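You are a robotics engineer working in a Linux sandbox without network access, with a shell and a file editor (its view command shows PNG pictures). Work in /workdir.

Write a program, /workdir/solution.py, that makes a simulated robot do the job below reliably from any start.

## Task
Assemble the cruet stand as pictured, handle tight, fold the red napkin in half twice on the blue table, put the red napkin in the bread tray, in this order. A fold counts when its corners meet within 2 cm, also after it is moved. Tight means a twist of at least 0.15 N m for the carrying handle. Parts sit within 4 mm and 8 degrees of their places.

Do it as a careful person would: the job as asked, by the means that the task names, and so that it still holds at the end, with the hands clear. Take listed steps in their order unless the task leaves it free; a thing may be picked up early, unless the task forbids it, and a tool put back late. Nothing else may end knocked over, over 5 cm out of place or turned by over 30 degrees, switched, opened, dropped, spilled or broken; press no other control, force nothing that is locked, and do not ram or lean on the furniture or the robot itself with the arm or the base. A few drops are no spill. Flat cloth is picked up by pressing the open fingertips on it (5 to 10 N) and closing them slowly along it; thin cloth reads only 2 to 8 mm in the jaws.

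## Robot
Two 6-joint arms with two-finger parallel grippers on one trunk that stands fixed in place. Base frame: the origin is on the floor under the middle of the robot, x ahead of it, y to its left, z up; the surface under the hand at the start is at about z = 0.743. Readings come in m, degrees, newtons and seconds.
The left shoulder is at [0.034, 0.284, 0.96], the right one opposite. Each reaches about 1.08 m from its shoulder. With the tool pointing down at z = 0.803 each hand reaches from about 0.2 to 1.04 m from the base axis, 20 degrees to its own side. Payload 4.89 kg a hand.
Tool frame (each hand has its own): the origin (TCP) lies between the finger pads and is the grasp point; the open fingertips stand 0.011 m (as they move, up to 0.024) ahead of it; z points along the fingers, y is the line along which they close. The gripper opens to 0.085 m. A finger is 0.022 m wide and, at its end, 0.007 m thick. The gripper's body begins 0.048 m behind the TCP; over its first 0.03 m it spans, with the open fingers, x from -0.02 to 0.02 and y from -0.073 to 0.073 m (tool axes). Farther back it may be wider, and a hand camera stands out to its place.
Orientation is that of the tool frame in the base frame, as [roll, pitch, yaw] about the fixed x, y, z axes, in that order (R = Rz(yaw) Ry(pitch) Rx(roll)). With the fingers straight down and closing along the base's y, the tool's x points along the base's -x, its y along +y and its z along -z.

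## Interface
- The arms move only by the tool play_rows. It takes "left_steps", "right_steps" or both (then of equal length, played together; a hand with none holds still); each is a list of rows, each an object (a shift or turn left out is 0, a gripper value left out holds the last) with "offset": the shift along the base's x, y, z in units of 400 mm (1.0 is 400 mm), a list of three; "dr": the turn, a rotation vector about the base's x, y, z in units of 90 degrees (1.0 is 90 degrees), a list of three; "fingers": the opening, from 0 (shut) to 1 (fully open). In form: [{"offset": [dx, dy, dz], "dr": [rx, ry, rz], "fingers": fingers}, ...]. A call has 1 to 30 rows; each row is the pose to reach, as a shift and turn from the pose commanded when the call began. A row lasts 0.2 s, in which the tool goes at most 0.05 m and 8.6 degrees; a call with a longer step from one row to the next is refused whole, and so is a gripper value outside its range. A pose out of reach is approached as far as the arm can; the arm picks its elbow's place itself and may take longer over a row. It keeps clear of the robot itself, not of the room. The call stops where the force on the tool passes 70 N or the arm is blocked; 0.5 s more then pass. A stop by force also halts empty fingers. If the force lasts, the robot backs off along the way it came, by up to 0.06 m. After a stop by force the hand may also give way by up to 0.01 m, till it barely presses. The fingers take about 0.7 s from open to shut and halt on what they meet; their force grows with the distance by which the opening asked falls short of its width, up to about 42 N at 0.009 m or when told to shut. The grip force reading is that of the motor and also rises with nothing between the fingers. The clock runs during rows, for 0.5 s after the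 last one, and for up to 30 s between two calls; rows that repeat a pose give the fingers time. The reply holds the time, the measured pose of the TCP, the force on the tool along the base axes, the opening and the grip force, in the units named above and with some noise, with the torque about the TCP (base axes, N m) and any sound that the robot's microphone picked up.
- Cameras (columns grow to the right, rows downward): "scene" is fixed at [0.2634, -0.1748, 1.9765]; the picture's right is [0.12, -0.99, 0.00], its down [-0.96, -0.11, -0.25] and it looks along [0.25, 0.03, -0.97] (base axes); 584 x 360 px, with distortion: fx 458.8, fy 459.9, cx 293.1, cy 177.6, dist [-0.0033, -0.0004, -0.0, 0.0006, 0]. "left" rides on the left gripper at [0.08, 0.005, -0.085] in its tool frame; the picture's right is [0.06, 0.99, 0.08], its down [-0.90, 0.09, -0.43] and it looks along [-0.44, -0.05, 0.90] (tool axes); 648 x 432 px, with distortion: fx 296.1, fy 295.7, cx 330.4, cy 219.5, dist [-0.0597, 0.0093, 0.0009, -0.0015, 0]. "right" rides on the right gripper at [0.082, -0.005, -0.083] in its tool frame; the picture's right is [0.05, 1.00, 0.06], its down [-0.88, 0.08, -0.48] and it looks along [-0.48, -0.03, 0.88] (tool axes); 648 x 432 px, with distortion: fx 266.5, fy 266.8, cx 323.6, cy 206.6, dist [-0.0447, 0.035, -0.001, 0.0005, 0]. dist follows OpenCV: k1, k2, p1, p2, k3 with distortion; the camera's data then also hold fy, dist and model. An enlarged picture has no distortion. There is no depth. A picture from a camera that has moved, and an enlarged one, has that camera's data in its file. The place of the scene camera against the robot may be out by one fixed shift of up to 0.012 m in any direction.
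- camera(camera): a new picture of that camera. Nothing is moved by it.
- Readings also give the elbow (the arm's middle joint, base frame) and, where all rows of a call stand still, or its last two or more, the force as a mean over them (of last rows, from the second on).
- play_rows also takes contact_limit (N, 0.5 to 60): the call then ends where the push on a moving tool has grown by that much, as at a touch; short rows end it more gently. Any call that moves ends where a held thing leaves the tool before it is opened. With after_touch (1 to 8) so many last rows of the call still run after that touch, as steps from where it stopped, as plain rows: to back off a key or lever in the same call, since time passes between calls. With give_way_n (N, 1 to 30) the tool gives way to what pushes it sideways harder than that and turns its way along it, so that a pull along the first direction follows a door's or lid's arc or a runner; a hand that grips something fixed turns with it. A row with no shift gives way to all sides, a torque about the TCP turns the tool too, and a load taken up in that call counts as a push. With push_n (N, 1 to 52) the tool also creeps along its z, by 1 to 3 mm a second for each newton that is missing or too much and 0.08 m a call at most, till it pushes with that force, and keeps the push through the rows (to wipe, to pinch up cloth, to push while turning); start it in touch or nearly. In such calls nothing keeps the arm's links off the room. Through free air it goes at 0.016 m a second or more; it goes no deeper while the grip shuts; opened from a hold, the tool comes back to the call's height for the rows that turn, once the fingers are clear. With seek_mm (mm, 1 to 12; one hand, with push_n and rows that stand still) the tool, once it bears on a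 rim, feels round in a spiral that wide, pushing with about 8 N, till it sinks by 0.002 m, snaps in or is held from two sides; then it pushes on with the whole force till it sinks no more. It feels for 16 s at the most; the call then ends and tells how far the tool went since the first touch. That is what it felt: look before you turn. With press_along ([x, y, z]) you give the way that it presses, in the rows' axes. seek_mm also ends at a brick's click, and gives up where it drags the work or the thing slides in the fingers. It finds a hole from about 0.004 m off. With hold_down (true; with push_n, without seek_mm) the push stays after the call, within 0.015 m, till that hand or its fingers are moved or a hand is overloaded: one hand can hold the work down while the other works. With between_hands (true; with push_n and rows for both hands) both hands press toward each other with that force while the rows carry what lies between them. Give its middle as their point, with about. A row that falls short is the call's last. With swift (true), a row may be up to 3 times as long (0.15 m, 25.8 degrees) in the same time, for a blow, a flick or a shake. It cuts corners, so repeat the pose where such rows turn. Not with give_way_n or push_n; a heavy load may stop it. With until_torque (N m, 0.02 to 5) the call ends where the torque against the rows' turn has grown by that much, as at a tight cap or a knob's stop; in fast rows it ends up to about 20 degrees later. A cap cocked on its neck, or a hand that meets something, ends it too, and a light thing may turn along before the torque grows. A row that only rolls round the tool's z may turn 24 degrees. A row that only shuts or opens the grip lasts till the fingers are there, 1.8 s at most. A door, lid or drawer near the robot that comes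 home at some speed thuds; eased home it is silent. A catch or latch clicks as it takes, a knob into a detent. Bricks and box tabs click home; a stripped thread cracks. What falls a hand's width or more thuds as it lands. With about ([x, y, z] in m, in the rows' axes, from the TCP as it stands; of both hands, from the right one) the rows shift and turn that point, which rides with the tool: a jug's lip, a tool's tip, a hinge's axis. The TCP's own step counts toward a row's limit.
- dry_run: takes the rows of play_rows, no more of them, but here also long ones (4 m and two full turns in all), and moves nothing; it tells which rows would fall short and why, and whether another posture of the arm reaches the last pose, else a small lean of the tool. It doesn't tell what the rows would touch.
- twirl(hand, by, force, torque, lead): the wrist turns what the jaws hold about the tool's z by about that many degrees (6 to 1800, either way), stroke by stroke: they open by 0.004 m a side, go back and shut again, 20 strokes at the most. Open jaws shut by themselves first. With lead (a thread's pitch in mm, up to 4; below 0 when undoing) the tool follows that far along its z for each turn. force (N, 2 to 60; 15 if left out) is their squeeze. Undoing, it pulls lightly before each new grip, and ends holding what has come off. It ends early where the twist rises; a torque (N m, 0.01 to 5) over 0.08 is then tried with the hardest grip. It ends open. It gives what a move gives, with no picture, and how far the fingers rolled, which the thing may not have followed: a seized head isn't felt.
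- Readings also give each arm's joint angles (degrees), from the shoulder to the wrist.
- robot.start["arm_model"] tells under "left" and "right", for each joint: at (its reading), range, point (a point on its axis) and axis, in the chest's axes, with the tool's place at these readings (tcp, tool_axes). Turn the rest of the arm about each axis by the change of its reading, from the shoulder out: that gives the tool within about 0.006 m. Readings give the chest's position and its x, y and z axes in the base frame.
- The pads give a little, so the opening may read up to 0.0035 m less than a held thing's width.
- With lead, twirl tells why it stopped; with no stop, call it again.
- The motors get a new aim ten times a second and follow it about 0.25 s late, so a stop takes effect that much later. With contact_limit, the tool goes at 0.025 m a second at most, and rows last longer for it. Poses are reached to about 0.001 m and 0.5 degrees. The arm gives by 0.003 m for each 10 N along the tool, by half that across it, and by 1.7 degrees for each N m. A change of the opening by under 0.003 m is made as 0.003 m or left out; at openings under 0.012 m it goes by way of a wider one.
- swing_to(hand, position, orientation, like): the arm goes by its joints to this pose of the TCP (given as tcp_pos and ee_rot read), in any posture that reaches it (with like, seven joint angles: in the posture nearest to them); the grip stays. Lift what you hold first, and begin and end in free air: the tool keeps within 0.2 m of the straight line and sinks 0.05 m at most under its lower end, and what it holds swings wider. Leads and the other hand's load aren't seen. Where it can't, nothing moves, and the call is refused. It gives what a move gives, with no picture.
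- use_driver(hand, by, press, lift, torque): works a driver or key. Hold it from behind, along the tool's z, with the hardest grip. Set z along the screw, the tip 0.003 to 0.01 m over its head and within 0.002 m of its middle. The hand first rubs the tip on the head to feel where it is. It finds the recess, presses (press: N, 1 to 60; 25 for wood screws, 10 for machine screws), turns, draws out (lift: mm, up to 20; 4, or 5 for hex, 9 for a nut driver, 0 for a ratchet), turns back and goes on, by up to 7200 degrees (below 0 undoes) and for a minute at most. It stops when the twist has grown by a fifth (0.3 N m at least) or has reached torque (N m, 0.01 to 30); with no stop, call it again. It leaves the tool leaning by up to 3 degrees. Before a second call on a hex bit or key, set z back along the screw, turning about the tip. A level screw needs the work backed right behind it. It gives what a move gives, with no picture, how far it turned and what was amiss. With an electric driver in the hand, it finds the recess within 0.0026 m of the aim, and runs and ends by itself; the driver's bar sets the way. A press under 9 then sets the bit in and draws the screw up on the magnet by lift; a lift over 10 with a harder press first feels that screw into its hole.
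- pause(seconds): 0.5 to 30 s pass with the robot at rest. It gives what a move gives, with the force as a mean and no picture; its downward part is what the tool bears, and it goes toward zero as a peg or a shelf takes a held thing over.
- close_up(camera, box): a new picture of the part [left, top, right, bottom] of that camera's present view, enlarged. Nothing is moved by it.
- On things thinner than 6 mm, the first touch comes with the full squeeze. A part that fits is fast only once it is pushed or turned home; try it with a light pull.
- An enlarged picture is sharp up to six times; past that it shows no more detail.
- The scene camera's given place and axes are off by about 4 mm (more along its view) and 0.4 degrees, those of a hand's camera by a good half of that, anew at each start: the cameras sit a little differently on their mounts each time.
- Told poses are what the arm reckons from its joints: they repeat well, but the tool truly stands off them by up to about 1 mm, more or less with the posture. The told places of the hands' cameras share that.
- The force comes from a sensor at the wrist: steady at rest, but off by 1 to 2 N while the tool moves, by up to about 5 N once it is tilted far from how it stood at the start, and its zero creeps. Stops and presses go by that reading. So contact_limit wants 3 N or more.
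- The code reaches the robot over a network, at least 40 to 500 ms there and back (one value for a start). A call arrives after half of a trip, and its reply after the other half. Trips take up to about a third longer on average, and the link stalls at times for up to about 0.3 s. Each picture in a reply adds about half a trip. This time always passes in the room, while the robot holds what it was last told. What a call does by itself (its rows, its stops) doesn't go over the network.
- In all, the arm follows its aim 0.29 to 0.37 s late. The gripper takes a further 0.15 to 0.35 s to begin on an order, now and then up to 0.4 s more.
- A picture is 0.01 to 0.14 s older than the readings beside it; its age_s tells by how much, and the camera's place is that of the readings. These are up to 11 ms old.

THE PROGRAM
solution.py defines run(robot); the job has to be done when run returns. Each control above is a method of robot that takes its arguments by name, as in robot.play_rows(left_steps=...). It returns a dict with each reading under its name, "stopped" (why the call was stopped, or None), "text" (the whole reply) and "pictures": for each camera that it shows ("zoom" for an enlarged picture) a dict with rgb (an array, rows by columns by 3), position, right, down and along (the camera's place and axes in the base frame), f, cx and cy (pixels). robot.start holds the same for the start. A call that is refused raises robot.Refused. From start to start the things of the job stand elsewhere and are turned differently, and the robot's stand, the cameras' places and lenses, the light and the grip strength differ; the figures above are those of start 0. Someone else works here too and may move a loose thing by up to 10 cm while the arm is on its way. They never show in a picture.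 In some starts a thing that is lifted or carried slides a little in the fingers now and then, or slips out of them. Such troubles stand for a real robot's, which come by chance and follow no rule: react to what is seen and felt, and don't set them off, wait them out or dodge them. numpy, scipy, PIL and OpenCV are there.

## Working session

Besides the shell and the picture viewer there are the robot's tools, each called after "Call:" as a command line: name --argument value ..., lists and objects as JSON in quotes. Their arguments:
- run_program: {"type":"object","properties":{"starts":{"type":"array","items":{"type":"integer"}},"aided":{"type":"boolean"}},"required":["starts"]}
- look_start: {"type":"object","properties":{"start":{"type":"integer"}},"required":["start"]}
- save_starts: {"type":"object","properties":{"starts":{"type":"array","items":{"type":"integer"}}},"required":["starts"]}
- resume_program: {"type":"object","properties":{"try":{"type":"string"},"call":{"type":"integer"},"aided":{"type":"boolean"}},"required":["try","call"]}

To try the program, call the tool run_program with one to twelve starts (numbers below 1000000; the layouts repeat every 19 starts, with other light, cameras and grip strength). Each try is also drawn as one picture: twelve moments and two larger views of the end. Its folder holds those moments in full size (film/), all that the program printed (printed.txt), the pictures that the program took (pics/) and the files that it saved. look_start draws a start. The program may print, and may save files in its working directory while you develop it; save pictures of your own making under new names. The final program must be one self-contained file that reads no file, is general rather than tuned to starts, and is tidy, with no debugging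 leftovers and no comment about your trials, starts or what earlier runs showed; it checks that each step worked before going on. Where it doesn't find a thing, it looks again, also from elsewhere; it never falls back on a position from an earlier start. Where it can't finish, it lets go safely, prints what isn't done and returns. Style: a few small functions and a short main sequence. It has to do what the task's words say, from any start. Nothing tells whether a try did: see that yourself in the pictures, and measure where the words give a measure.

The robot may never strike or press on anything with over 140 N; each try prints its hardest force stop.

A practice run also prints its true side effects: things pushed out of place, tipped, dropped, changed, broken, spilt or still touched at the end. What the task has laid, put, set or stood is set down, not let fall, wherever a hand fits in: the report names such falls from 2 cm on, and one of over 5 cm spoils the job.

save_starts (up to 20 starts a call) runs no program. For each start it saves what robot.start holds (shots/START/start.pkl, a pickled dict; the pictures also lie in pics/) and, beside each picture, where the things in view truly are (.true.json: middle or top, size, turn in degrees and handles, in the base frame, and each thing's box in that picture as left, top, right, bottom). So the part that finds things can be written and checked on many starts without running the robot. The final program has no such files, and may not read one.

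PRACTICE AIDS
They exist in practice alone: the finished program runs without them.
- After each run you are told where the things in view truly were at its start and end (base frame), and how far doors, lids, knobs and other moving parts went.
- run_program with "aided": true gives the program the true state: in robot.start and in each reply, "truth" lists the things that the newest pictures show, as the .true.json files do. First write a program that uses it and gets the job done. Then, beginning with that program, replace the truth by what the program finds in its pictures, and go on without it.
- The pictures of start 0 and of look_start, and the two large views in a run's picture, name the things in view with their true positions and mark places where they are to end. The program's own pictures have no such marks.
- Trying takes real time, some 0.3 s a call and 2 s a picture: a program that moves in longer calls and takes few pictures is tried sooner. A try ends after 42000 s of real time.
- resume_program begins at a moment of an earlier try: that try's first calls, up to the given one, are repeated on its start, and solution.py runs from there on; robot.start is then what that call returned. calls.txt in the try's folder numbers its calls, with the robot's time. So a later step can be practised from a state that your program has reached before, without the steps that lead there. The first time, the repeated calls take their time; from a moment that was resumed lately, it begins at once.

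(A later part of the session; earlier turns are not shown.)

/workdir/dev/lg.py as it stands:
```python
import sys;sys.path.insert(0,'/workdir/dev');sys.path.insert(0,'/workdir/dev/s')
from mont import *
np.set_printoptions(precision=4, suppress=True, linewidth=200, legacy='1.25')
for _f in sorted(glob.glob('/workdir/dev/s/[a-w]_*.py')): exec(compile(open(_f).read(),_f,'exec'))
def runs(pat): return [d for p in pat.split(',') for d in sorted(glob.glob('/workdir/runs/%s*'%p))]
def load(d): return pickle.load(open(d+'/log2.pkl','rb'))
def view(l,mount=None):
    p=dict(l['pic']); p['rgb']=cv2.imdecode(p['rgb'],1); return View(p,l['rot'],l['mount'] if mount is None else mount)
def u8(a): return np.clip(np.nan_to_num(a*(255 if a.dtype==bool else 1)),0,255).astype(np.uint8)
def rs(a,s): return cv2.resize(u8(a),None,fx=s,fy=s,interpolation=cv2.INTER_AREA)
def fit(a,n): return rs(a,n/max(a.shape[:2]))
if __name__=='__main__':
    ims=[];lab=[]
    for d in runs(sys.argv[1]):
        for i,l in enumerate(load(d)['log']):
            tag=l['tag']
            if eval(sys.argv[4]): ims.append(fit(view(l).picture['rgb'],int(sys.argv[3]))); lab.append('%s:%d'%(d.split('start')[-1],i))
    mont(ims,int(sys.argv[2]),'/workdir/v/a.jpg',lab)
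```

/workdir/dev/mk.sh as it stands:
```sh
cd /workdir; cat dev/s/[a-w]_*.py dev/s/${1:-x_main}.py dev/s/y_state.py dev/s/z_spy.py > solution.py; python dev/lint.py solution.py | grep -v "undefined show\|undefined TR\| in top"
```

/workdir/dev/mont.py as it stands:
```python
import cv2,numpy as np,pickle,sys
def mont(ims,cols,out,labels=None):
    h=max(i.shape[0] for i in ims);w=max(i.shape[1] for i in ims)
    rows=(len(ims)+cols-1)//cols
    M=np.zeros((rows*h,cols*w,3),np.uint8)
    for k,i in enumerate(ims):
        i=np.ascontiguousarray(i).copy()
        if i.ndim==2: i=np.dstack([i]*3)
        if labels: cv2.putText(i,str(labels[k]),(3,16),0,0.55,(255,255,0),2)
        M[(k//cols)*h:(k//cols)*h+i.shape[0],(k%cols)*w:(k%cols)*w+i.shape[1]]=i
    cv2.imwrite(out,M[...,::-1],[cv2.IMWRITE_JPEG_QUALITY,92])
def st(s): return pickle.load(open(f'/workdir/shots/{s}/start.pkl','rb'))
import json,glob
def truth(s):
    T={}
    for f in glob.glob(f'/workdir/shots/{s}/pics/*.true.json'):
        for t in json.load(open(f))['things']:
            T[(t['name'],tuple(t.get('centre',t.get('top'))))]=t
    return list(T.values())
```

Call:
run_program --starts '[1900,1901,1905,1909,1910,1912,1913,1914,1915,1916,1917,1918]'

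```text
start 1900: the program ran to its end; ended at 557 s after 277 calls; force stops 0; side effects: none; picture: runs/054_start1900/film.png
truly, at the start (base frame, m): cruet stand middle [0.725, 0.13, 0.761], turned -89.0 degrees; oil cruet middle [0.518, 0.238, 0.79], turned -88.0 degrees; vinegar cruet middle [0.522, 0.064, 0.79], turned -60.0 degrees; salt pot middle [0.473, 0.335, 0.769], turned -161.0 degrees; paprika pot middle [0.745, 0.257, 0.769], turned -8.0 degrees; cork stopper middle [0.603, 0.098, 0.754], turned -31.0 degrees; cork stopper middle [0.55, 0.143, 0.754], turned 101.0 degrees; carrying handle middle [0.686, 0.255, 0.805], turned -67.0 degrees; red napkin middle [0.599, -0.171, 0.743], its own corners [[0.443, 0.006, 0.744], [0.425, -0.316, 0.744], [0.747, -0.342, 0.744], [0.765, -0.019, 0.744]], 100% lying open; blue table top [0.711, -0.152, 0.743], turned -93.0 degrees; bread tray inside top [0.647, -0.499, 0.748], turned -109.0 degrees; bread tray middle [0.647, -0.499, 0.756], turned -109.0 degrees; red tape gun middle [0.634, 0.468, 0.772], turned 8.0 degrees; cruet leaflet middle [0.928, 0.116, 0.874], turned -93.0 degrees
truly, at the end (base frame, m): cruet stand middle [0.726, 0.13, 0.761], turned -86.0 degrees; oil cruet middle [0.754, 0.174, 0.801], turned -88.0 degrees; vinegar cruet middle [0.759, 0.089, 0.801], turned -60.0 degrees; salt pot middle [0.686, 0.171, 0.78], turned -161.0 degrees; paprika pot middle [0.692, 0.085, 0.78], turned 41.0 degrees; cork stopper middle [0.759, 0.089, 0.849], turned -30.0 degrees; cork stopper middle [0.754, 0.174, 0.849], turned 101.0 degrees; carrying handle middle [0.726, 0.13, 0.831], turned 38.0 degrees; red napkin middle [0.642, -0.502, 0.752], its own corners [[0.733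, -0.444, 0.751], [0.733, -0.449, 0.75], [0.737, -0.456, 0.749], [0.737, -0.461, 0.749]], 27% lying open; blue table top [0.711, -0.152, 0.743], turned -93.0 degrees; bread tray inside top [0.647, -0.499, 0.748], turned -109.0 degrees; red tape gun middle [0.634, 0.468, 0.772], turned 8.0 degrees; bread tray middle [0.647, -0.499, 0.756], turned -109.0 degrees; tumbler middle [0.794, 0.557, 0.789], turned -8.0 degrees; brown carton back bottom flap middle [0.563, 0.752, 0.754], turned to 0.0 degrees (shut 90.0, open 0.0)
truly, parts that move: brown carton right bottom flap turns from 90 (shut) to 0 (open) degrees: -0 at the start, -0 to -0 on the way, -0 at the end; brown carton back bottom flap turns from 90 (shut) to 0 (open) degrees: 0 at the start, 0 to 0 on the way, 0 at the end; brown carton right wall turns from 90 (shut) to 0 (open) degrees: 2 at the start, 2 to 2 on the way, 2 at the end

start 1901: the program ran to its end; ended at 638 s after 316 calls; force stops 0; side effects: none; picture: runs/054_start1901/film.png
truly, at the start (base frame, m): cruet stand middle [0.857, 0.208, 0.753], turned -96.0 degrees; oil cruet middle [0.894, 0.345, 0.782], turned 122.0 degrees; vinegar cruet middle [0.723, 0.259, 0.782], turned 52.0 degrees; salt pot middle [0.661, 0.138, 0.761], turned 50.0 degrees; paprika pot middle [0.645, 0.358, 0.761], turned -146.0 degrees; cork stopper middle [0.733, 0.132, 0.746], turned 115.0 degrees; cork stopper middle [0.585, 0.222, 0.746], turned -66.0 degrees; carrying handle middle [0.817, 0.378, 0.798], turned -111.0 degrees; red napkin middle [0.766, -0.105, 0.735], its own corners [[0.603, 0.066, 0.735], [0.597, -0.256, 0.735], [0.92, -0.269, 0.735], [0.926, 0.054, 0.735]], 100% lying open; blue table top [0.85,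 -0.074, 0.735], turned -92.0 degrees; bread tray inside top [0.709, -0.395, 0.74], turned -107.0 degrees; bread tray middle [0.709, -0.395, 0.747], turned -107.0 degrees
truly, at the end (base frame, m): cruet stand middle [0.851, 0.205, 0.753], turned -98.0 degrees; oil cruet middle [0.888, 0.244, 0.794], turned 122.0 degrees; vinegar cruet middle [0.877, 0.157, 0.794], turned 53.0 degrees; salt pot middle [0.821, 0.253, 0.773], turned 50.0 degrees; paprika pot middle [0.808, 0.168, 0.773], turned -146.0 degrees; cork stopper middle [0.877, 0.157, 0.841], turned 115.0 degrees; cork stopper middle [0.888, 0.244, 0.841], turned -67.0 degrees; carrying handle middle [0.851, 0.205, 0.823], turned -66.0 degrees; red napkin middle [0.704, -0.395, 0.745], its own corners [[0.8, -0.344, 0.742], [0.796, -0.341, 0.742], [0.802, -0.345, 0.74], [0.799, -0.362, 0.74]], 28% lying open; blue table top [0.85, -0.074, 0.735], turned -92.0 degrees; bread tray inside top [0.709, -0.395, 0.74], turned -107.0 degrees; bread tray middle [0.709, -0.395, 0.747], turned -107.0 degrees; red tape gun middle [0.727, 0.619, 0.764], turned 23.0 degrees
Trying again: the salt pot is not in the fingers

start 1905: the program ran to its end; ended at 689 s after 318 calls; force stops 0; side effects: none; picture: runs/054_start1905/film.png
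truly, at the start (base frame, m): cruet stand middle [0.75, 0.206, 0.767], turned -96.0 degrees; oil cruet middle [0.78, 0.426, 0.794], turned -137.0 degrees; vinegar cruet middle [0.63, 0.343, 0.794], turned 48.0 degrees; salt pot middle [0.553, 0.254, 0.774], turned -87.0 degrees; paprika pot middle [0.619, 0.266, 0.774], turned 90.0 degrees; cork stopper middle [0.628, 0.167, 0.76], turned 133.0 degrees; cork stopper middle [0.554, 0.152, 0.76], turned 64.0 degrees; carrying handle middle [0.73, 0.336, 0.808], turned -51.0 degrees; red napkin middle [0.632, -0.091, 0.75], its own corners [[0.447, 0.056, 0.75], [0.486, -0.265, 0.75], [0.808, -0.232, 0.75], [0.768, 0.089, 0.75]], 100% lying open; blue table top [0.746, -0.065, 0.749], turned -89.0 degrees; bread tray inside top [0.589, -0.397, 0.754], turned -87.0 degrees; bread tray middle [0.589, -0.397, 0.762], turned -87.0 degrees; red tape gun middle [0.617, 0.566, 0.778], turned 42.0 degrees
truly, at the end (base frame, m): cruet stand middle [0.75, 0.206, 0.767], turned -96.0 degrees; oil cruet middle [0.78, 0.426, 0.794], turned -137.0 degrees; vinegar cruet middle [0.63, 0.343, 0.794], turned 48.0 degrees; salt pot middle [0.553, 0.254, 0.774], turned -87.0 degrees; paprika pot middle [0.619, 0.266, 0.774], turned 90.0 degrees; cork stopper middle [0.628, 0.167, 0.76], turned 133.0 degrees; cork stopper middle [0.554, 0.152, 0.76], turned 64.0 degrees; carrying handle middle [0.73, 0.336, 0.808], turned -51.0 degrees; red napkin middle [0.632, -0.091, 0.75], its own corners [[0.447, 0.056, 0.75], [0.486, -0.265, 0.75], [0.808, -0.232, 0.75], [0.768, 0.089, 0.75]], 100% lying open; blue table top [0.746, -0.065, 0.749], turned -89.0 degrees; bread tray inside top [0.589, -0.397, 0.754], turned -87.0 degrees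; bread tray middle [0.589, -0.397, 0.762], turned -87.0 degrees; red tape gun middle [0.617, 0.566, 0.778], turned 42.0 degrees
truly, parts that move: brown carton right top flap turns from 90 (shut) to 0 (open) degrees: -0 at the start, -0 to -0 on the way, -0 at the end; brown carton back top flap turns from 90 (shut) to 0 (open) degrees: 0 at the start, 0 to 0 on the way, 0 at the end; brown carton right wall turns from 90 (shut) to 0 (open) degrees: 2 at the start, 2 to 2 on the way, 2 at the end
Trying again: the way to the handle is blocked
Trying again: the way to the handle is blocked
Trying again: the way to the handle is blocked
Trying again: the way to the handle is blocked
Trying again: the handle is not in the fingers
Not done: assembling the cruet stand, folding the napkin, laying it in the bread tray (the handle is not in the fingers)

start 1909: the program ran to its end; ended at 621 s after 287 calls; force stops 0; side effects: none; picture: runs/054_start1909/film.png
truly, at the start (base frame, m): cruet stand middle [0.83, 0.075, 0.75], turned -95.0 degrees; oil cruet middle [0.664, 0.243, 0.777], turned -141.0 degrees; vinegar cruet middle [0.879, 0.33, 0.777], turned 54.0 degrees; salt pot middle [0.653, 0.345, 0.757], turned 57.0 degrees; paprika pot middle [0.633, 0.146, 0.757], turned 168.0 degrees; cork stopper middle [0.581, 0.061, 0.743], turned 173.0 degrees; cork stopper middle [0.627, 0.057, 0.743], turned -141.0 degrees; carrying handle middle [0.785, 0.281, 0.791], turned -88.0 degrees; red napkin middle [0.743, -0.179, 0.732], its own corners [[0.583, -0.005, 0.733], [0.571, -0.328, 0.733], [0.894, -0.346, 0.733], [0.906, -0.023, 0.733]], 100% lying open; blue table top [0.825, -0.15, 0.732], turned -93.0 degrees; bread tray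 inside top [0.755, -0.467, 0.737], turned -94.0 degrees; red tape gun middle [0.779, 0.474, 0.761], turned -4.0 degrees; bread tray middle [0.755, -0.467, 0.745], turned -94.0 degrees
truly, at the end (base frame, m): cruet stand middle [0.83, 0.075, 0.75], turned -94.0 degrees; oil cruet middle [0.863, 0.113, 0.788], turned -141.0 degrees; vinegar cruet middle [0.857, 0.032, 0.788], turned 55.0 degrees; salt pot middle [0.798, 0.117, 0.768], turned 37.0 degrees; paprika pot middle [0.793, 0.036, 0.768], turned 168.0 degrees; cork stopper middle [0.863, 0.113, 0.833], turned 173.0 degrees; cork stopper middle [0.857, 0.032, 0.833], turned -141.0 degrees; carrying handle middle [0.83, 0.075, 0.816], turned -148.0 degrees; red napkin middle [0.75, -0.475, 0.741], its own corners [[0.83, -0.414, 0.741], [0.831, -0.414, 0.74], [0.829, -0.407, 0.739], [0.83, -0.408, 0.738]], 27% lying open; blue table top [0.825, -0.15, 0.732], turned -93.0 degrees; bread tray inside top [0.755, -0.467, 0.737], turned -94.0 degrees; bread tray middle [0.755, -0.467, 0.745], turned -94.0 degrees
truly, parts that move: brown carton right wall turns from 90 (shut) to 0 (open) degrees: 2 at the start, 2 to 2 on the way, 2 at the end; brown carton right bottom flap turns from 90 (shut) to 0 (open) degrees: -0 at the start, -0 to -0 on the way, -0 at the end; brown carton right top flap turns from 90 (shut) to 0 (open) degrees: -0 at the start, -0 to -0 on the way, -0 at the end; brown carton back bottom flap turns from 90 (shut) to 0 (open) degrees: 0 at the start, 0 to 0 on the way, 0 at the end

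start 1910: the program ran to its end; ended at 641 s after 279 calls; force stops 0; side effects: none; picture: runs/054_start1910/film.png
truly, at the start (base frame, m): cruet stand middle [0.787, 0.09, 0.765], turned -83.0 degrees; oil cruet middle [0.813, 0.236, 0.792], turned -108.0 degrees; vinegar cruet middle [0.586, 0.244, 0.792], turned -155.0 degrees; salt pot middle [0.575, 0.057, 0.772], turned -123.0 degrees; paprika pot middle [0.668, 0.27, 0.772], turned 120.0 degrees; cork stopper middle [0.699, 0.197, 0.758], turned 141.0 degrees; cork stopper middle [0.606, 0.289, 0.758], turned -169.0 degrees; carrying handle middle [0.855, 0.285, 0.808], turned -105.0 degrees; red napkin middle [0.64, -0.206, 0.748], its own corners [[0.492, -0.022, 0.748], [0.459, -0.343, 0.748], [0.78, -0.383, 0.748], [0.813, -0.062, 0.748]], 100% lying open; blue table top [0.745, -0.177, 0.747], turned -95.0 degrees; bread tray inside top [0.689, -0.528, 0.752], turned -93.0 degrees; tumbler middle [0.635, 0.494, 0.793], turned -5.0 degrees; bread tray middle [0.689, -0.528, 0.76], turned -93.0 degrees
truly, at the end (base frame, m): cruet stand middle [0.789, 0.091, 0.765], turned -81.0 degrees; oil cruet middle [0.812, 0.138, 0.804], turned -108.0 degrees; vinegar cruet middle [0.825, 0.054, 0.804], turned -155.0 degrees; salt pot middle [0.747, 0.126, 0.784], turned -123.0 degrees; paprika pot middle [0.762, 0.043, 0.784], turned 119.0 degrees; cork stopper middle [0.825, 0.054, 0.85], turned 142.0 degrees; cork stopper middle [0.812, 0.138, 0.85], turned -169.0 degrees; carrying handle middle [0.789, 0.091, 0.832], turned 55.0 degrees; red napkin middle [0.683, -0.529, 0.757], its own corners [[0.762, -0.455, 0.756], [0.758, -0.456, 0.755], [0.766, -0.458, 0.753],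 [0.768, -0.471, 0.754]], 27% lying open; blue table top [0.745, -0.177, 0.747], turned -95.0 degrees; bread tray inside top [0.689, -0.528, 0.752], turned -93.0 degrees; tumbler middle [0.635, 0.494, 0.793], turned -5.0 degrees; bread tray middle [0.689, -0.528, 0.76], turned -93.0 degrees; red tape gun middle [0.756, 0.45, 0.776], turned 57.0 degrees
truly, parts that move: brown carton right top flap turns from 90 (shut) to 0 (open) degrees: -0 at the start, -0 to -0 on the way, -0 at the end

start 1912: the program ran to its end; ended at 720 s after 321 calls; force stops 0; side effects: none; picture: runs/054_start1912/film.png
truly, at the start (base frame, m): cruet stand middle [0.822, 0.183, 0.75], turned -82.0 degrees; oil cruet middle [0.666, 0.241, 0.777], turned 90.0 degrees; vinegar cruet middle [0.671, 0.356, 0.777], turned 29.0 degrees; salt pot middle [0.693, 0.165, 0.757], turned 68.0 degrees; paprika pot middle [0.779, 0.38, 0.757], turned 81.0 degrees; cork stopper middle [0.808, 0.284, 0.743], turned 171.0 degrees; cork stopper middle [0.733, 0.335, 0.743], turned 34.0 degrees; carrying handle middle [0.913, 0.337, 0.792], turned -107.0 degrees; red napkin middle [0.73, -0.146, 0.732], its own corners [[0.556, 0.014, 0.732], [0.571, -0.309, 0.732], [0.894, -0.3, 0.732], [0.879, 0.023, 0.732]], 100% lying open; blue table top [0.836, -0.12, 0.732], turned -91.0 degrees; bread tray inside top [0.659, -0.434, 0.737], turned -91.0 degrees; red tape gun middle [0.721, 0.554, 0.761], turned 1.0 degrees; bread tray middle [0.659, -0.434, 0.745], turned -91.0 degrees; craft bottle middle [0.885, 0.589, 0.788], turned -129.0 degrees
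truly, at the end (base frame, m): cruet stand middle [0.822, 0.183, 0.75], turned -79.0 degrees; oil cruet middle [0.843, 0.229, 0.788], turned 89.0 degrees; vinegar cruet middle [0.86, 0.148, 0.788], turned 29.0 degrees; salt pot middle [0.78, 0.216, 0.768], turned 68.0 degrees; paprika pot middle [0.796, 0.136, 0.768], turned 101.0 degrees; cork stopper middle [0.843, 0.229, 0.834], turned 171.0 degrees; cork stopper middle [0.86, 0.148, 0.834], turned 34.0 degrees; carrying handle middle [0.822, 0.183, 0.816], turned 87.0 degrees; red napkin middle [0.654, -0.433, 0.743], its own corners [[0.731, -0.361, 0.741], [0.73, -0.361, 0.74], [0.736, -0.361, 0.739], [0.735, -0.368, 0.737]], 26% lying open; blue table top [0.836, -0.12, 0.732], turned -91.0 degrees; bread tray inside top [0.659, -0.434, 0.737], turned -91.0 degrees; bread tray middle [0.659, -0.434, 0.745], turned -91.0 degrees; red tape gun middle [0.721, 0.554, 0.761], turned 1.0 degrees
truly, parts that move: brown carton right top flap turns from 90 (shut) to 0 (open) degrees: -0 at the start, -0 to -0 on the way, -0 at the end; brown carton back top flap turns from 90 (shut) to 0 (open) degrees: 0 at the start, 0 to 0 on the way, 0 at the end
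Trying again: the paprika pot is not in the fingers

start 1913: the program ran to its end; ended at 1055 s after 504 calls; force stops 0; side effects: none; picture: runs/054_start1913/film.png
truly, at the start (base frame, m): cruet stand middle [0.808, 0.219, 0.758], turned -96.0 degrees; oil cruet middle [0.629, 0.276, 0.787], turned -94.0 degrees; vinegar cruet middle [0.649, 0.361, 0.787], turned 73.0 degrees; salt pot middle [0.822, 0.354, 0.765], turned -68.0 degrees; paprika pot middle [0.51, 0.164, 0.765], turned -99.0 degrees; cork stopper middle [0.576, 0.225, 0.75], turned -53.0 degrees; cork stopper middle [0.617, 0.439, 0.75], turned -132.0 degrees; carrying handle middle [0.793, 0.418, 0.803], turned -97.0 degrees; red napkin middle [0.679, -0.047, 0.739], its own corners [[0.536, 0.141, 0.739], [0.494, -0.18, 0.739], [0.814, -0.228, 0.739], [0.855, 0.093, 0.739]], 100% lying open; blue table top [0.776, -0.018, 0.738], turned -94.0 degrees; bread tray inside top [0.607, -0.363, 0.744], turned -75.0 degrees; bread tray middle [0.607, -0.363, 0.752], turned -75.0 degrees; fig jar middle [0.573, 0.687, 0.803], turned 166.0 degrees; red tape gun middle [0.768, 0.646, 0.767], turned 24.0 degrees; cruet leaflet middle [0.995, 0.248, 0.871], turned -94.0 degrees
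truly, at the end (base frame, m): cruet stand middle [0.808, 0.22, 0.758], turned -95.0 degrees; oil cruet middle [0.843, 0.263, 0.799], turned -95.0 degrees; vinegar cruet middle [0.837, 0.174, 0.799], turned 77.0 degrees; salt pot middle [0.774, 0.269, 0.777], turned -71.0 degrees; paprika pot middle [0.767, 0.18, 0.777], turned -99.0 degrees; cork stopper middle [0.843, 0.263, 0.848], turned -53.0 degrees; cork stopper middle [0.618, 0.368, 0.75], turned 105.0 degrees; carrying handle middle [0.808, 0.22, 0.829], turned -52.0 degrees; red napkin middle [0.679, -0.047, 0.739], its own corners [[0.536, 0.141, 0.739], [0.494, -0.18, 0.739], [0.814, -0.228, 0.739], [0.855, 0.093, 0.739]], 100% lying open; blue table top [0.776, -0.018, 0.738], turned -94.0 degrees; bread tray inside top [0.607, -0.363, 0.744], turned -75.0 degrees; bread tray middle [0.607, -0.363, 0.752], turned -75.0 degrees; fig jar middle [0.573, 0.687, 0.803], turned 166.0 degrees
truly, parts that move: brown carton right bottom flap turns from 90 (shut) to 0 (open) degrees: -0 at the start, -0 to -0 on the way, -0 at the end; brown carton right wall turns from 90 (shut) to 0 (open) degrees: 2 at the start, 2 to 2 on the way, 2 at the end
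Trying again: the cork slipped out of the fingers
Trying again: the cork is not in the fingers
Trying again: the cork is not in the fingers
Trying again: the cork is not in the fingers
Trying again: the cork is not in the fingers
Trying again: the cork is not in the fingers
Not done: assembling the cruet stand, folding the napkin, laying it in the bread tray (the cork is not in the fingers)

start 1914: the program ran to its end; ended at 1054 s after 386 calls; force stops 0; side effects: cruet oil on the floor; picture: runs/054_start1914/film.png
truly, at the start (base frame, m): cruet stand middle [0.693, 0.246, 0.749], turned -97.0 degrees; oil cruet middle [0.452, 0.228, 0.777], turned -63.0 degrees; vinegar cruet middle [0.575, 0.329, 0.777], turned -81.0 degrees; salt pot middle [0.526, 0.174, 0.756], turned -92.0 degrees; paprika pot middle [0.471, 0.374, 0.756], turned 50.0 degrees; cork stopper middle [0.569, 0.167, 0.742], turned -152.0 degrees; cork stopper middle [0.446, 0.427, 0.742], turned 109.0 degrees; carrying handle middle [0.722, 0.362, 0.793], turned -68.0 degrees; red napkin middle [0.633, -0.048, 0.731], its own corners [[0.47, 0.123, 0.731], [0.465, -0.2, 0.731], [0.788, -0.212, 0.731], [0.793, 0.111, 0.731]], 100% lying open; blue table top [0.713, -0.01, 0.731], turned -88.0 degrees; bread tray inside top [0.696, -0.346, 0.735], turned -82.0 degrees; red tape gun middle [0.546, 0.634, 0.76], turned 59.0 degrees; bread tray middle [0.696, -0.346, 0.743], turned -82.0 degrees; address book middle [0.887, 0.663, 0.736], turned 142.0 degrees; cruet leaflet middle [0.899, 0.236, 0.869], turned -89.0 degrees
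truly, at the end (base frame, m): cruet stand middle [0.693, 0.247, 0.749], turned -96.0 degrees; oil cruet middle [0.477, -0.109, 0.014], turned -132.0 degrees; vinegar cruet middle [0.575, 0.329, 0.777], turned -81.0 degrees; salt pot middle [0.526, 0.174, 0.756], turned -92.0 degrees; paprika pot middle [0.471, 0.374, 0.756], turned 50.0 degrees; cork stopper middle [0.569, 0.167, 0.742], turned -152.0 degrees; cork stopper middle [0.446, 0.427, 0.742], turned 109.0 degrees; carrying handle middle [0.693, 0.247, 0.818], turned 126.0 degrees; red napkin middle [0.633, -0.048, 0.731], its own corners [[0.47, 0.123, 0.731], [0.465, -0.2, 0.731], [0.788, -0.212, 0.731], [0.793, 0.111, 0.731]], 100% lying open; blue table top [0.713, -0.01, 0.731], turned -88.0 degrees; bread tray inside top [0.696, -0.346, 0.735], turned -82.0 degrees; red tape gun middle [0.546, 0.634, 0.76], turned 59.0 degrees; bread tray middle [0.696, -0.346, 0.743], turned -82.0 degrees
truly, parts that move: brown carton right bottom flap turns from 90 (shut) to 0 (open) degrees: -0 at the start, -0 to -0 on the way, -0 at the end; brown carton right wall turns from 90 (shut) to 0 (open) degrees: 2 at the start, 2 to 2 on the way, 2 at the end
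Trying again: the oil cruet does not go home
Trying again: the oil cruet is not found
Trying again: the oil cruet is not found
Trying again: the oil cruet is not found
Trying again: the oil cruet is not found
Not done: assembling the cruet stand, folding the napkin, laying it in the bread tray (the oil cruet is not in the fingers)

start 1915: the program ran to its end; ended at 666 s after 328 calls; force stops 0; side effects: none; picture: runs/054_start1915/film.png
truly, at the start (base frame, m): cruet stand middle [0.712, 0.246, 0.754], turned -95.0 degrees; oil cruet middle [0.552, 0.168, 0.782], turned -63.0 degrees; vinegar cruet middle [0.626, 0.385, 0.782], turned 21.0 degrees; salt pot middle [0.787, 0.416, 0.761], turned -164.0 degrees; paprika pot middle [0.481, 0.197, 0.761], turned -166.0 degrees; cork stopper middle [0.508, 0.296, 0.746], turned 43.0 degrees; cork stopper middle [0.815, 0.288, 0.746], turned 16.0 degrees; carrying handle middle [0.688, 0.462, 0.798], turned -101.0 degrees; red napkin middle [0.666, -0.047, 0.735], its own corners [[0.5, 0.121, 0.736], [0.5, -0.202, 0.736], [0.823, -0.209, 0.736], [0.823, 0.115, 0.736]], 100% lying open; blue table top [0.749, -0.012, 0.735], turned -88.0 degrees; bread tray inside top [0.684, -0.354, 0.74], turned -77.0 degrees; bread tray middle [0.684, -0.354, 0.747], turned -77.0 degrees
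truly, at the end (base frame, m): cruet stand middle [0.712, 0.246, 0.754], turned -94.0 degrees; oil cruet middle [0.746, 0.287, 0.794], turned -63.0 degrees; vinegar cruet middle [0.742, 0.2, 0.794], turned 21.0 degrees; salt pot middle [0.678, 0.291, 0.773], turned -163.0 degrees; paprika pot middle [0.673, 0.205, 0.773], turned -166.0 degrees; cork stopper middle [0.742, 0.2, 0.842], turned 0.0 degrees; cork stopper middle [0.746, 0.287, 0.842], turned 26.0 degrees; carrying handle middle [0.712, 0.246, 0.824], turned -140.0 degrees; red napkin middle [0.678, -0.357, 0.744], its own corners [[0.738, -0.272, 0.743], [0.738, -0.274, 0.742], [0.743, -0.268, 0.741], [0.737, -0.271, 0.74]], 27% lying open; blue table top [0.749, -0.012, 0.735], turned -88.0 degrees; bread tray inside top [0.684, -0.354, 0.74], turned -77.0 degrees; tumbler middle [0.467, 0.656, 0.781], turned -141.0 degrees; red tape gun middle [0.61, 0.63, 0.764], turned 70.0 degrees; bread tray middle [0.684, -0.354, 0.747], turned -77.0 degrees; syrup bottle middle [0.739, 0.64, 0.801], turned 166.0 degrees
truly, parts that move: brown carton right top flap turns from 90 (shut) to 0 (open) degrees: -0 at the start, -0 to -0 on the way, -0 at the end; brown carton back top flap turns from 90 (shut) to 0 (open) degrees: 0 at the start, 0 to 0 on the way, 0 at the end
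Trying again: the cork is not in the fingers

start 1916: the program ran to its end; ended at 558 s after 279 calls; force stops 0; side effects: none; picture: runs/054_start1916/film.png
truly, at the start (base frame, m): cruet stand middle [0.73, 0.119, 0.759], turned -86.0 degrees; oil cruet middle [0.466, 0.137, 0.788], turned 18.0 degrees; vinegar cruet middle [0.664, 0.331, 0.788], turned 19.0 degrees; salt pot middle [0.612, 0.182, 0.766], turned 172.0 degrees; paprika pot middle [0.615, 0.245, 0.766], turned -148.0 degrees; cork stopper middle [0.608, 0.084, 0.752], turned -63.0 degrees; cork stopper middle [0.607, 0.358, 0.752], turned 164.0 degrees; carrying handle middle [0.681, 0.254, 0.803], turned -78.0 degrees; red napkin middle [0.658, -0.156, 0.741], its own corners [[0.5, 0.02, 0.741], [0.484, -0.303, 0.741], [0.806, -0.325, 0.741], [0.822, -0.002, 0.741]], 100% lying open; blue table top [0.74, -0.119, 0.74], turned -94.0 degrees; bread tray inside top [0.618, -0.486, 0.746], turned -86.0 degrees; red tape gun middle [0.693, 0.593, 0.769], turned -5.0 degrees; bread tray middle [0.618, -0.486, 0.754], turned -86.0 degrees; cruet leaflet middle [0.968, 0.107, 0.866], turned -92.0 degrees
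truly, at the end (base frame, m): cruet stand middle [0.732, 0.12, 0.759], turned -86.0 degrees; oil cruet middle [0.759, 0.166, 0.799], turned 17.0 degrees; vinegar cruet middle [0.767, 0.08, 0.799], turned 18.0 degrees; salt pot middle [0.692, 0.161, 0.778], turned 171.0 degrees; paprika pot middle [0.698, 0.075, 0.778], turned -145.0 degrees; cork stopper middle [0.767, 0.08, 0.847], turned -63.0 degrees; cork stopper middle [0.759, 0.166, 0.847], turned 165.0 degrees; carrying handle middle [0.732, 0.12, 0.829], turned 60.0 degrees; red napkin middle [0.615, -0.491, 0.75], its own corners [[0.68, -0.411, 0.749], [0.679, -0.415, 0.748], [0.678, -0.411, 0.747], [0.684, -0.417, 0.746]], 26% lying open; blue table top [0.74, -0.119, 0.74], turned -94.0 degrees; bread tray inside top [0.618, -0.486, 0.746], turned -86.0 degrees; bread tray middle [0.618, -0.486, 0.754], turned -86.0 degrees; red tape gun middle [0.693, 0.593, 0.769], turned -5.0 degrees
truly, parts that move: brown carton right bottom flap turns from 90 (shut) to 0 (open) degrees: -0 at the start, -0 to -0 on the way, -0 at the end; brown carton right top flap turns from 90 (shut) to 0 (open) degrees: -0 at the start, -0 to -0 on the way, -0 at the end

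start 1917: the program ran to its end; ended at 716 s after 327 calls; force stops 0; side effects: none; picture: runs/054_start1917/film.png
truly, at the start (base frame, m): cruet stand middle [0.787, 0.253, 0.756], turned -45.0 degrees; oil cruet middle [0.874, 0.432, 0.785], turned 78.0 degrees; vinegar cruet middle [0.572, 0.368, 0.785], turned -47.0 degrees; salt pot middle [0.598, 0.198, 0.764], turned -124.0 degrees; paprika pot middle [0.667, 0.437, 0.764], turned 159.0 degrees; cork stopper middle [0.596, 0.269, 0.749], turned 175.0 degrees; cork stopper middle [0.542, 0.229, 0.749], turned -105.0 degrees; carrying handle middle [0.794, 0.402, 0.8], turned -55.0 degrees; red napkin middle [0.724, -0.051, 0.738], its own corners [[0.573, 0.132, 0.738], [0.544, -0.19, 0.738], [0.865, -0.226, 0.738], [0.894, 0.096, 0.738]], 100% lying open; blue table top [0.806, -0.015, 0.738], turned -91.0 degrees; bread tray inside top [0.724, -0.34, 0.743], turned -94.0 degrees; tumbler middle [0.622, 0.66, 0.784], turned 26.0 degrees; bread tray middle [0.724, -0.34, 0.75], turned -94.0 degrees
truly, at the end (base frame, m): cruet stand middle [0.779, 0.251, 0.756], turned -45.0 degrees; oil cruet middle [0.77, 0.302, 0.796], turned 75.0 degrees; vinegar cruet middle [0.832, 0.243, 0.796], turned -49.0 degrees; salt pot middle [0.724, 0.255, 0.775], turned -120.0 degrees; paprika pot middle [0.784, 0.195, 0.775], turned 163.0 degrees; cork stopper middle [0.77, 0.302, 0.844], turned 175.0 degrees; cork stopper middle [0.832, 0.243, 0.844], turned -104.0 degrees; carrying handle middle [0.779, 0.251, 0.826], turned 108.0 degrees; red napkin middle [0.72, -0.342, 0.747], its own corners [[0.804, -0.273, 0.745], [0.8, -0.269, 0.745], [0.801, -0.268, 0.744], [0.796, -0.275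, 0.743]], 27% lying open; blue table top [0.806, -0.015, 0.738], turned -91.0 degrees; bread tray inside top [0.724, -0.34, 0.743], turned -94.0 degrees; tumbler middle [0.622, 0.66, 0.784], turned 26.0 degrees; bread tray middle [0.724, -0.34, 0.75], turned -94.0 degrees
Trying again: the salt pot does not go home

start 1918: the program ran to its end; ended at 655 s after 283 calls; force stops 0; side effects: none; picture: runs/054_start1918/film.png
truly, at the start (base frame, m): cruet stand middle [0.811, 0.261, 0.753], turned 86.0 degrees; oil cruet middle [0.925, 0.454, 0.78], turned 138.0 degrees; vinegar cruet middle [0.784, 0.437, 0.78], turned -35.0 degrees; salt pot middle [0.624, 0.268, 0.76], turned -4.0 degrees; paprika pot middle [0.706, 0.268, 0.76], turned 50.0 degrees; cork stopper middle [0.693, 0.35, 0.746], turned -9.0 degrees; cork stopper middle [0.614, 0.385, 0.746], turned 142.0 degrees; carrying handle middle [0.801, 0.39, 0.795], turned -80.0 degrees; red napkin middle [0.792, -0.049, 0.736], its own corners [[0.637, 0.129, 0.736], [0.617, -0.193, 0.736], [0.938, -0.22, 0.736], [0.958, 0.103, 0.736]], 100% lying open; blue table top [0.878, -0.014, 0.736], turned -91.0 degrees; bread tray inside top [0.799, -0.356, 0.74], turned -115.0 degrees; bread tray middle [0.799, -0.356, 0.747], turned -115.0 degrees; syrup bottle middle [0.633, 0.662, 0.801], turned 96.0 degrees
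truly, at the end (base frame, m): cruet stand middle [0.811, 0.262, 0.753], turned 90.0 degrees; oil cruet middle [0.782, 0.22, 0.792], turned 138.0 degrees; vinegar cruet middle [0.782, 0.303, 0.792], turned -35.0 degrees; salt pot middle [0.846, 0.221, 0.772], turned -4.0 degrees; paprika pot middle [0.846, 0.303, 0.772], turned -50.0 degrees; cork stopper middle [0.782, 0.303, 0.837], turned -9.0 degrees; cork stopper middle [0.782, 0.22, 0.837], turned 141.0 degrees; carrying handle middle [0.811, 0.262, 0.82], turned -17.0 degrees; red napkin middle [0.8, -0.357, 0.743], its own corners [[0.895, -0.317, 0.743], [0.896, -0.317, 0.742], [0.896, -0.317, 0.741], [0.897, -0.326, 0.741]], 27% lying open; blue table top [0.878, -0.014, 0.736], turned -91.0 degrees; bread tray inside top [0.799, -0.356, 0.74], turned -115.0 degrees; syrup bottle middle [0.633, 0.662, 0.801], turned 96.0 degrees
truly, parts that move: brown carton right wall turns from 90 (shut) to 0 (open) degrees: 2 at the start, 2 to 2 on the way, 2 at the end; brown carton right bottom flap turns from 90 (shut) to 0 (open) degrees: -0 at the start, -0 to -0 on the way, -0 at the end; brown carton back top flap turns from 90 (shut) to 0 (open) degrees: 0 at the start, 0 to 0 on the way, 0 at the end; brown carton back wall turns from 90 (shut) to 0 (open) degrees: 178 at the start, 178 to 178 on the way, 178 at the end
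```

```bash
cd /workdir && cp solution.py dev/final_054.py && sh dev/mk.sh x_main; ls runs/054_start1914/pics | grep png | tr '\n' ' ' | cut -c1-900
```

```text
unused: ['resumed'] lines 1295
000_left.png 000_right.png 000_scene.png 001_left.png 002_right.png 004_left.png 005_right.png 008_left.png 009_right.png 017_right.png 020_right.png 023_right.png 026_right.png 031_left.png 034_left.png 037_left.png 040_left.png 044_left.png 046_left.png 049_left.png 051_left.png 054_left.png 056_left.png 059_zoom.png 061_zoom.png 064_zoom.png 066_zoom.png 069_zoom.png 071_zoom.png 074_zoom.png 076_zoom.png 079_zoom.png 126_zoom.png 128_zoom.png 131_zoom.png 152_left.png 154_left.png 156_left.png 158_left.png 161_left.png 163_left.png 165_zoom.png 167_zoom.png 169_zoom.png 171_zoom.png 174_zoom.png 176_zoom.png 177_zoom.png 179_zoom.png 180_zoom.png 183_zoom.png 185_zoom.png 186_zoom.png 189_zoom.png 190_zoom.png 192_zoom.png 193_zoom.png 196_zoom.png 197_zoom.png 199_zoom.png 200_zoom.png 203_zoom.png 204_zoom.png 206_zoom.png 207_zoom.png 210_zoom.png 212_left.png 214_left.png 216_lef
```

Call:
run_program --starts '[1901,1905,1913,1914]' --aided true

```text
start 1901: the program ran to its end; ended at 562 s after 281 calls; force stops 0; side effects: none; picture: runs/055_start1901/film.png
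truly, at the start (base frame, m): cruet stand middle [0.857, 0.208, 0.753], turned -96.0 degrees; oil cruet middle [0.894, 0.345, 0.782], turned 122.0 degrees; vinegar cruet middle [0.723, 0.259, 0.782], turned 52.0 degrees; salt pot middle [0.661, 0.138, 0.761], turned 50.0 degrees; paprika pot middle [0.645, 0.358, 0.761], turned -146.0 degrees; cork stopper middle [0.733, 0.132, 0.746], turned 115.0 degrees; cork stopper middle [0.585, 0.222, 0.746], turned -66.0 degrees; carrying handle middle [0.817, 0.378, 0.798], turned -111.0 degrees; red napkin middle [0.766, -0.105, 0.735], its own corners [[0.603, 0.066, 0.735], [0.597, -0.256, 0.735], [0.92, -0.269, 0.735], [0.926, 0.054, 0.735]], 100% lying open; blue table top [0.85, -0.074, 0.735], turned -92.0 degrees; bread tray inside top [0.709, -0.395, 0.74], turned -107.0 degrees; bread tray middle [0.709, -0.395, 0.747], turned -107.0 degrees
truly, at the end (base frame, m): cruet stand middle [0.857, 0.207, 0.753], turned -96.0 degrees; oil cruet middle [0.892, 0.248, 0.794], turned 123.0 degrees; vinegar cruet middle [0.884, 0.16, 0.794], turned 51.0 degrees; salt pot middle [0.825, 0.254, 0.773], turned 50.0 degrees; paprika pot middle [0.815, 0.168, 0.773], turned -146.0 degrees; cork stopper middle [0.884, 0.16, 0.841], turned 119.0 degrees; cork stopper middle [0.892, 0.248, 0.841], turned -61.0 degrees; carrying handle middle [0.857, 0.207, 0.823], turned -60.0 degrees; red napkin middle [0.701, -0.394, 0.745], its own corners [[0.801, -0.346, 0.742], [0.795, -0.343, 0.742], [0.799, -0.342, 0.741], [0.795, -0.354, 0.74]], 27% lying open; blue table top [0.85, -0.074, 0.735], turned -92.0 degrees; bread tray inside top [0.709, -0.395, 0.74], turned -107.0 degrees; bread tray middle [0.709, -0.395, 0.747],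 turned -107.0 degrees; red tape gun middle [0.727, 0.619, 0.764], turned 23.0 degrees
truly, parts that move: brown carton right top flap turns from 90 (shut) to 0 (open) degrees: -0 at the start, -0 to -0 on the way, -0 at the end
RESULT f2 [[293,-138,3],[296,-132,4],[296,-136,2],[289,-133,1]] max 8
RESULT tray [[73,74,-12],[66,75,-12],[70,77,-13],[69,65,-14]] max 13

start 1905: the program ran to its end; ended at 691 s after 321 calls; force stops 0; side effects: none; picture: runs/055_start1905/film.png
truly, at the start (base frame, m): cruet stand middle [0.75, 0.206, 0.767], turned -96.0 degrees; oil cruet middle [0.78, 0.426, 0.794], turned -137.0 degrees; vinegar cruet middle [0.63, 0.343, 0.794], turned 48.0 degrees; salt pot middle [0.553, 0.254, 0.774], turned -87.0 degrees; paprika pot middle [0.619, 0.266, 0.774], turned 90.0 degrees; cork stopper middle [0.628, 0.167, 0.76], turned 133.0 degrees; cork stopper middle [0.554, 0.152, 0.76], turned 64.0 degrees; carrying handle middle [0.73, 0.336, 0.808], turned -51.0 degrees; red napkin middle [0.632, -0.091, 0.75], its own corners [[0.447, 0.056, 0.75], [0.486, -0.265, 0.75], [0.808, -0.232, 0.75], [0.768, 0.089, 0.75]], 100% lying open; blue table top [0.746, -0.065, 0.749], turned -89.0 degrees; bread tray inside top [0.589, -0.397, 0.754], turned -87.0 degrees; bread tray middle [0.589, -0.397, 0.762], turned -87.0 degrees; red tape gun middle [0.617, 0.566, 0.778], turned 42.0 degrees
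truly, at the end (base frame, m): cruet stand middle [0.75, 0.206, 0.767], turned -96.0 degrees; oil cruet middle [0.78, 0.426, 0.794], turned -137.0 degrees; vinegar cruet middle [0.63, 0.343, 0.794], turned 48.0 degrees; salt pot middle [0.553, 0.254, 0.774], turned -87.0 degrees; paprika pot middle [0.619, 0.266, 0.774], turned 90.0 degrees; cork stopper middle [0.628, 0.167, 0.76], turned 133.0 degrees; cork stopper middle [0.554, 0.152, 0.76], turned 64.0 degrees; carrying handle middle [0.73, 0.336, 0.808], turned -51.0 degrees; red napkin middle [0.632, -0.091, 0.75], its own corners [[0.447, 0.056, 0.75], [0.486, -0.265, 0.75], [0.808, -0.232, 0.75], [0.768, 0.089, 0.75]], 100% lying open; blue table top [0.746, -0.065, 0.749], turned -89.0 degrees; bread tray inside top [0.589, -0.397, 0.754], turned -87.0 degrees; bread tray middle [0.589, -0.397, 0.762], turned -87.0 degrees; red tape gun middle [0.617, 0.566, 0.778], turned 42.0 degrees
truly, parts that move: brown carton right top flap turns from 90 (shut) to 0 (open) degrees: -0 at the start, -0 to -0 on the way, -0 at the end; brown carton back top flap turns from 90 (shut) to 0 (open) degrees: 0 at the start, 0 to 0 on the way, 0 at the end; brown carton right wall turns from 90 (shut) to 0 (open) degrees: 2 at the start, 2 to 2 on the way, 2 at the end
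Trying again: the way to the handle is blocked
Trying again: the way to the handle is blocked
Trying again: the way to the handle is blocked
Trying again: the way to the handle is blocked
Trying again: the handle is not in the fingers
Not done: assembling the cruet stand, folding the napkin, laying it in the bread tray (the handle is not in the fingers)

start 1913: the program ran to its end; ended at 803 s after 424 calls; force stops 0; side effects: none; picture: runs/055_start1913/film.png
truly, at the start (base frame, m): cruet stand middle [0.808, 0.219, 0.758], turned -96.0 degrees; oil cruet middle [0.629, 0.276, 0.787], turned -94.0 degrees; vinegar cruet middle [0.649, 0.361, 0.787], turned 73.0 degrees; salt pot middle [0.822, 0.354, 0.765], turned -68.0 degrees; paprika pot middle [0.51, 0.164, 0.765], turned -99.0 degrees; cork stopper middle [0.576, 0.225, 0.75], turned -53.0 degrees; cork stopper middle [0.617, 0.439, 0.75], turned -132.0 degrees; carrying handle middle [0.793, 0.418, 0.803], turned -97.0 degrees; red napkin middle [0.679, -0.047, 0.739], its own corners [[0.536, 0.141, 0.739], [0.494, -0.18, 0.739], [0.814, -0.228, 0.739], [0.855, 0.093, 0.739]], 100% lying open; blue table top [0.776, -0.018, 0.738], turned -94.0 degrees; bread tray inside top [0.607, -0.363, 0.744], turned -75.0 degrees; bread tray middle [0.607, -0.363, 0.752], turned -75.0 degrees; fig jar middle [0.573, 0.687, 0.803], turned 166.0 degrees; red tape gun middle [0.768, 0.646, 0.767], turned 24.0 degrees; cruet leaflet middle [0.995, 0.248, 0.871], turned -94.0 degrees
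truly, at the end (base frame, m): cruet stand middle [0.808, 0.221, 0.758], turned -95.0 degrees; oil cruet middle [0.844, 0.263, 0.799], turned -95.0 degrees; vinegar cruet middle [0.837, 0.174, 0.799], turned 73.0 degrees; salt pot middle [0.774, 0.269, 0.777], turned -68.0 degrees; paprika pot middle [0.767, 0.181, 0.777], turned -99.0 degrees; cork stopper middle [0.844, 0.263, 0.848], turned -54.0 degrees; cork stopper middle [0.564, 0.318, 0.75], turned 104.0 degrees; carrying handle middle [0.808, 0.221, 0.829], turned -55.0 degrees; red napkin middle [0.679, -0.047, 0.739], its own corners [[0.536, 0.141, 0.739], [0.494, -0.18, 0.739], [0.814, -0.228, 0.739], [0.855, 0.093, 0.739]], 100% lying open; blue table top [0.776, -0.018, 0.738], turned -94.0 degrees; bread tray inside top [0.607, -0.363, 0.744], turned -75.0 degrees; bread tray middle [0.607, -0.363, 0.752], turned -75.0 degrees; fig jar middle [0.573, 0.687, 0.803], turned 166.0 degrees
truly, parts that move: brown carton right bottom flap turns from 90 (shut) to 0 (open) degrees: -0 at the start, -0 to -0 on the way, -0 at the end
Trying again: the cork slipped out of the fingers
Trying again: the cork is not in the fingers
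Trying again: the cork is not in the fingers
Trying again: the cork is not in the fingers
Trying again: the cork is not in the fingers
Not done: assembling the cruet stand, folding the napkin, laying it in the bread tray (the cork is not in the fingers)

start 1914: the program ran to its end; ended at 511 s after 228 calls; force stops 0; side effects: none; picture: runs/055_start1914/film.png
truly, at the start (base frame, m): cruet stand middle [0.693, 0.246, 0.749], turned -97.0 degrees; oil cruet middle [0.452, 0.228, 0.777], turned -63.0 degrees; vinegar cruet middle [0.575, 0.329, 0.777], turned -81.0 degrees; salt pot middle [0.526, 0.174, 0.756], turned -92.0 degrees; paprika pot middle [0.471, 0.374, 0.756], turned 50.0 degrees; cork stopper middle [0.569, 0.167, 0.742], turned -152.0 degrees; cork stopper middle [0.446, 0.427, 0.742], turned 109.0 degrees; carrying handle middle [0.722, 0.362, 0.793], turned -68.0 degrees; red napkin middle [0.633, -0.048, 0.731], its own corners [[0.47, 0.123, 0.731], [0.465, -0.2, 0.731], [0.788, -0.212, 0.731], [0.793, 0.111, 0.731]], 100% lying open; blue table top [0.713, -0.01, 0.731], turned -88.0 degrees; bread tray inside top [0.696, -0.346, 0.735], turned -82.0 degrees; red tape gun middle [0.546, 0.634, 0.76], turned 59.0 degrees; bread tray middle [0.696, -0.346, 0.743], turned -82.0 degrees; address book middle [0.887, 0.663, 0.736], turned 142.0 degrees; cruet leaflet middle [0.899, 0.236, 0.869], turned -89.0 degrees
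truly, at the end (base frame, m): cruet stand middle [0.696, 0.247, 0.749], turned -95.0 degrees; oil cruet middle [0.731, 0.288, 0.789], turned -62.0 degrees; vinegar cruet middle [0.723, 0.203, 0.789], turned -80.0 degrees; salt pot middle [0.665, 0.293, 0.768], turned -92.0 degrees; paprika pot middle [0.656, 0.209, 0.768], turned 50.0 degrees; cork stopper middle [0.731, 0.288, 0.836], turned -153.0 degrees; cork stopper middle [0.723, 0.203, 0.836], turned 109.0 degrees; carrying handle middle [0.696, 0.247, 0.818], turned 131.0 degrees; red napkin middle [0.633, -0.048, 0.731], its own corners [[0.47, 0.123, 0.731], [0.465, -0.2, 0.731], [0.788, -0.212, 0.731], [0.793, 0.111, 0.731]], 100% lying open; blue table top [0.713, -0.01, 0.731], turned -88.0 degrees; bread tray inside top [0.696, -0.346, 0.735], turned -82.0 degrees; red tape gun middle [0.546, 0.634, 0.76], turned 59.0 degrees; bread tray middle [0.696, -0.346, 0.743], turned -82.0 degrees
truly, parts that move: brown carton right bottom flap turns from 90 (shut) to 0 (open) degrees: -0 at the start, -0 to -0 on the way, -0 at the end; brown carton right wall turns from 90 (shut) to 0 (open) degrees: 2 at the start, 2 to 2 on the way, 2 at the end
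Trying again: the table's edge is not found
Trying again: the table's edge is not found
Not done: folding the napkin, laying it in the bread tray (the table's edge is not found)
```

```bash
cd /workdir && head -n 22 runs/055_start1905/out.txt | cut -c1-190; python dev/lg.py 055_start1905 5 380 "('examine' in tag and l['call']<100) or i in (14,15,17,18)"
```

```text
[47] examine [0.8715 0.4798 0.7496] vinegar cruet [-10, 10, -10, 17, 39, 10, 32, 20]
[49] examine [0.6309 0.3432 0.7496] vinegar cruet [90, 50, -10, 21]
[51] examine [0.782  0.4268 0.7496] oil cruet [87, 31, -10, 35]
[54] examine [0.9616 0.4687 0.7496] handle [-10, 12, -10, 21, 62, 77, 53, 40]
[56] examine [0.6197 0.2671 0.7496] paprika pot [-10, 90, 100, 33]
[58] examine [0.5539 0.2544 0.7496] salt pot [-10, 90, 100, 12]
[61] examine [0.8915 0.474  0.7496] handle [-10, 10, -10, 0, 53, 71, 37, 54]
[64] examine [0.8613 0.4977 0.7496] handle [-10, 17, -10, -10, 37, 54, 35, 24]
[67] examine [0.9674 0.4888 0.7496] oil cruet [-10, 25, -10, 31, 62, 54, 35, 43]
[69] examine [0.6288 0.1672 0.7496] cork [-10, -10, -10, 90]
[71] examine [0.553  0.1504 0.7496] cork [-10, -10, -10, 90]
[71] [('paprika pot', array([0.6192, 0.2665, 0.7496]), array([0., 0., 1.])), ('salt pot', array([0.5528, 0.2543, 0.7496]), array([0., 0., 1.])), ('vinegar cruet', array([0.6305, 0.3431, 0.74
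[74] examine [0.9482 0.4551 0.7496] handle [19, 84]
[74] stand_up handle 0.003089970831201824 0.024371987353161217 34.99999999999999 -54.5
[78] Trying again: the way to the handle is blocked
[95] examine [0.8715 0.4778 0.7496] vinegar cruet [-10, 17, -10, 2, 32, 10, 31, 21]
[97] examine [0.6309 0.3452 0.7496] vinegar cruet [90, 44, 19, 17]
[99] examine [0.78   0.4288 0.7496] oil cruet [90, 23, 31, 37]
[102] examine [0.9635 0.4747 0.7496] handle [-10, 15, -10, 21, 65, 74, 54, 35]
[104] examine [0.6197 0.2671 0.7496] paprika pot [-10, 90, 100, 31]
[106] examine [0.5538 0.2564 0.7496] salt pot [-10, 90, 100, 17]
[109] examine [0.8916 0.472  0.7496] vinegar cruet [-10, 19, -10, 15, 57, 57, 38, 48]
```

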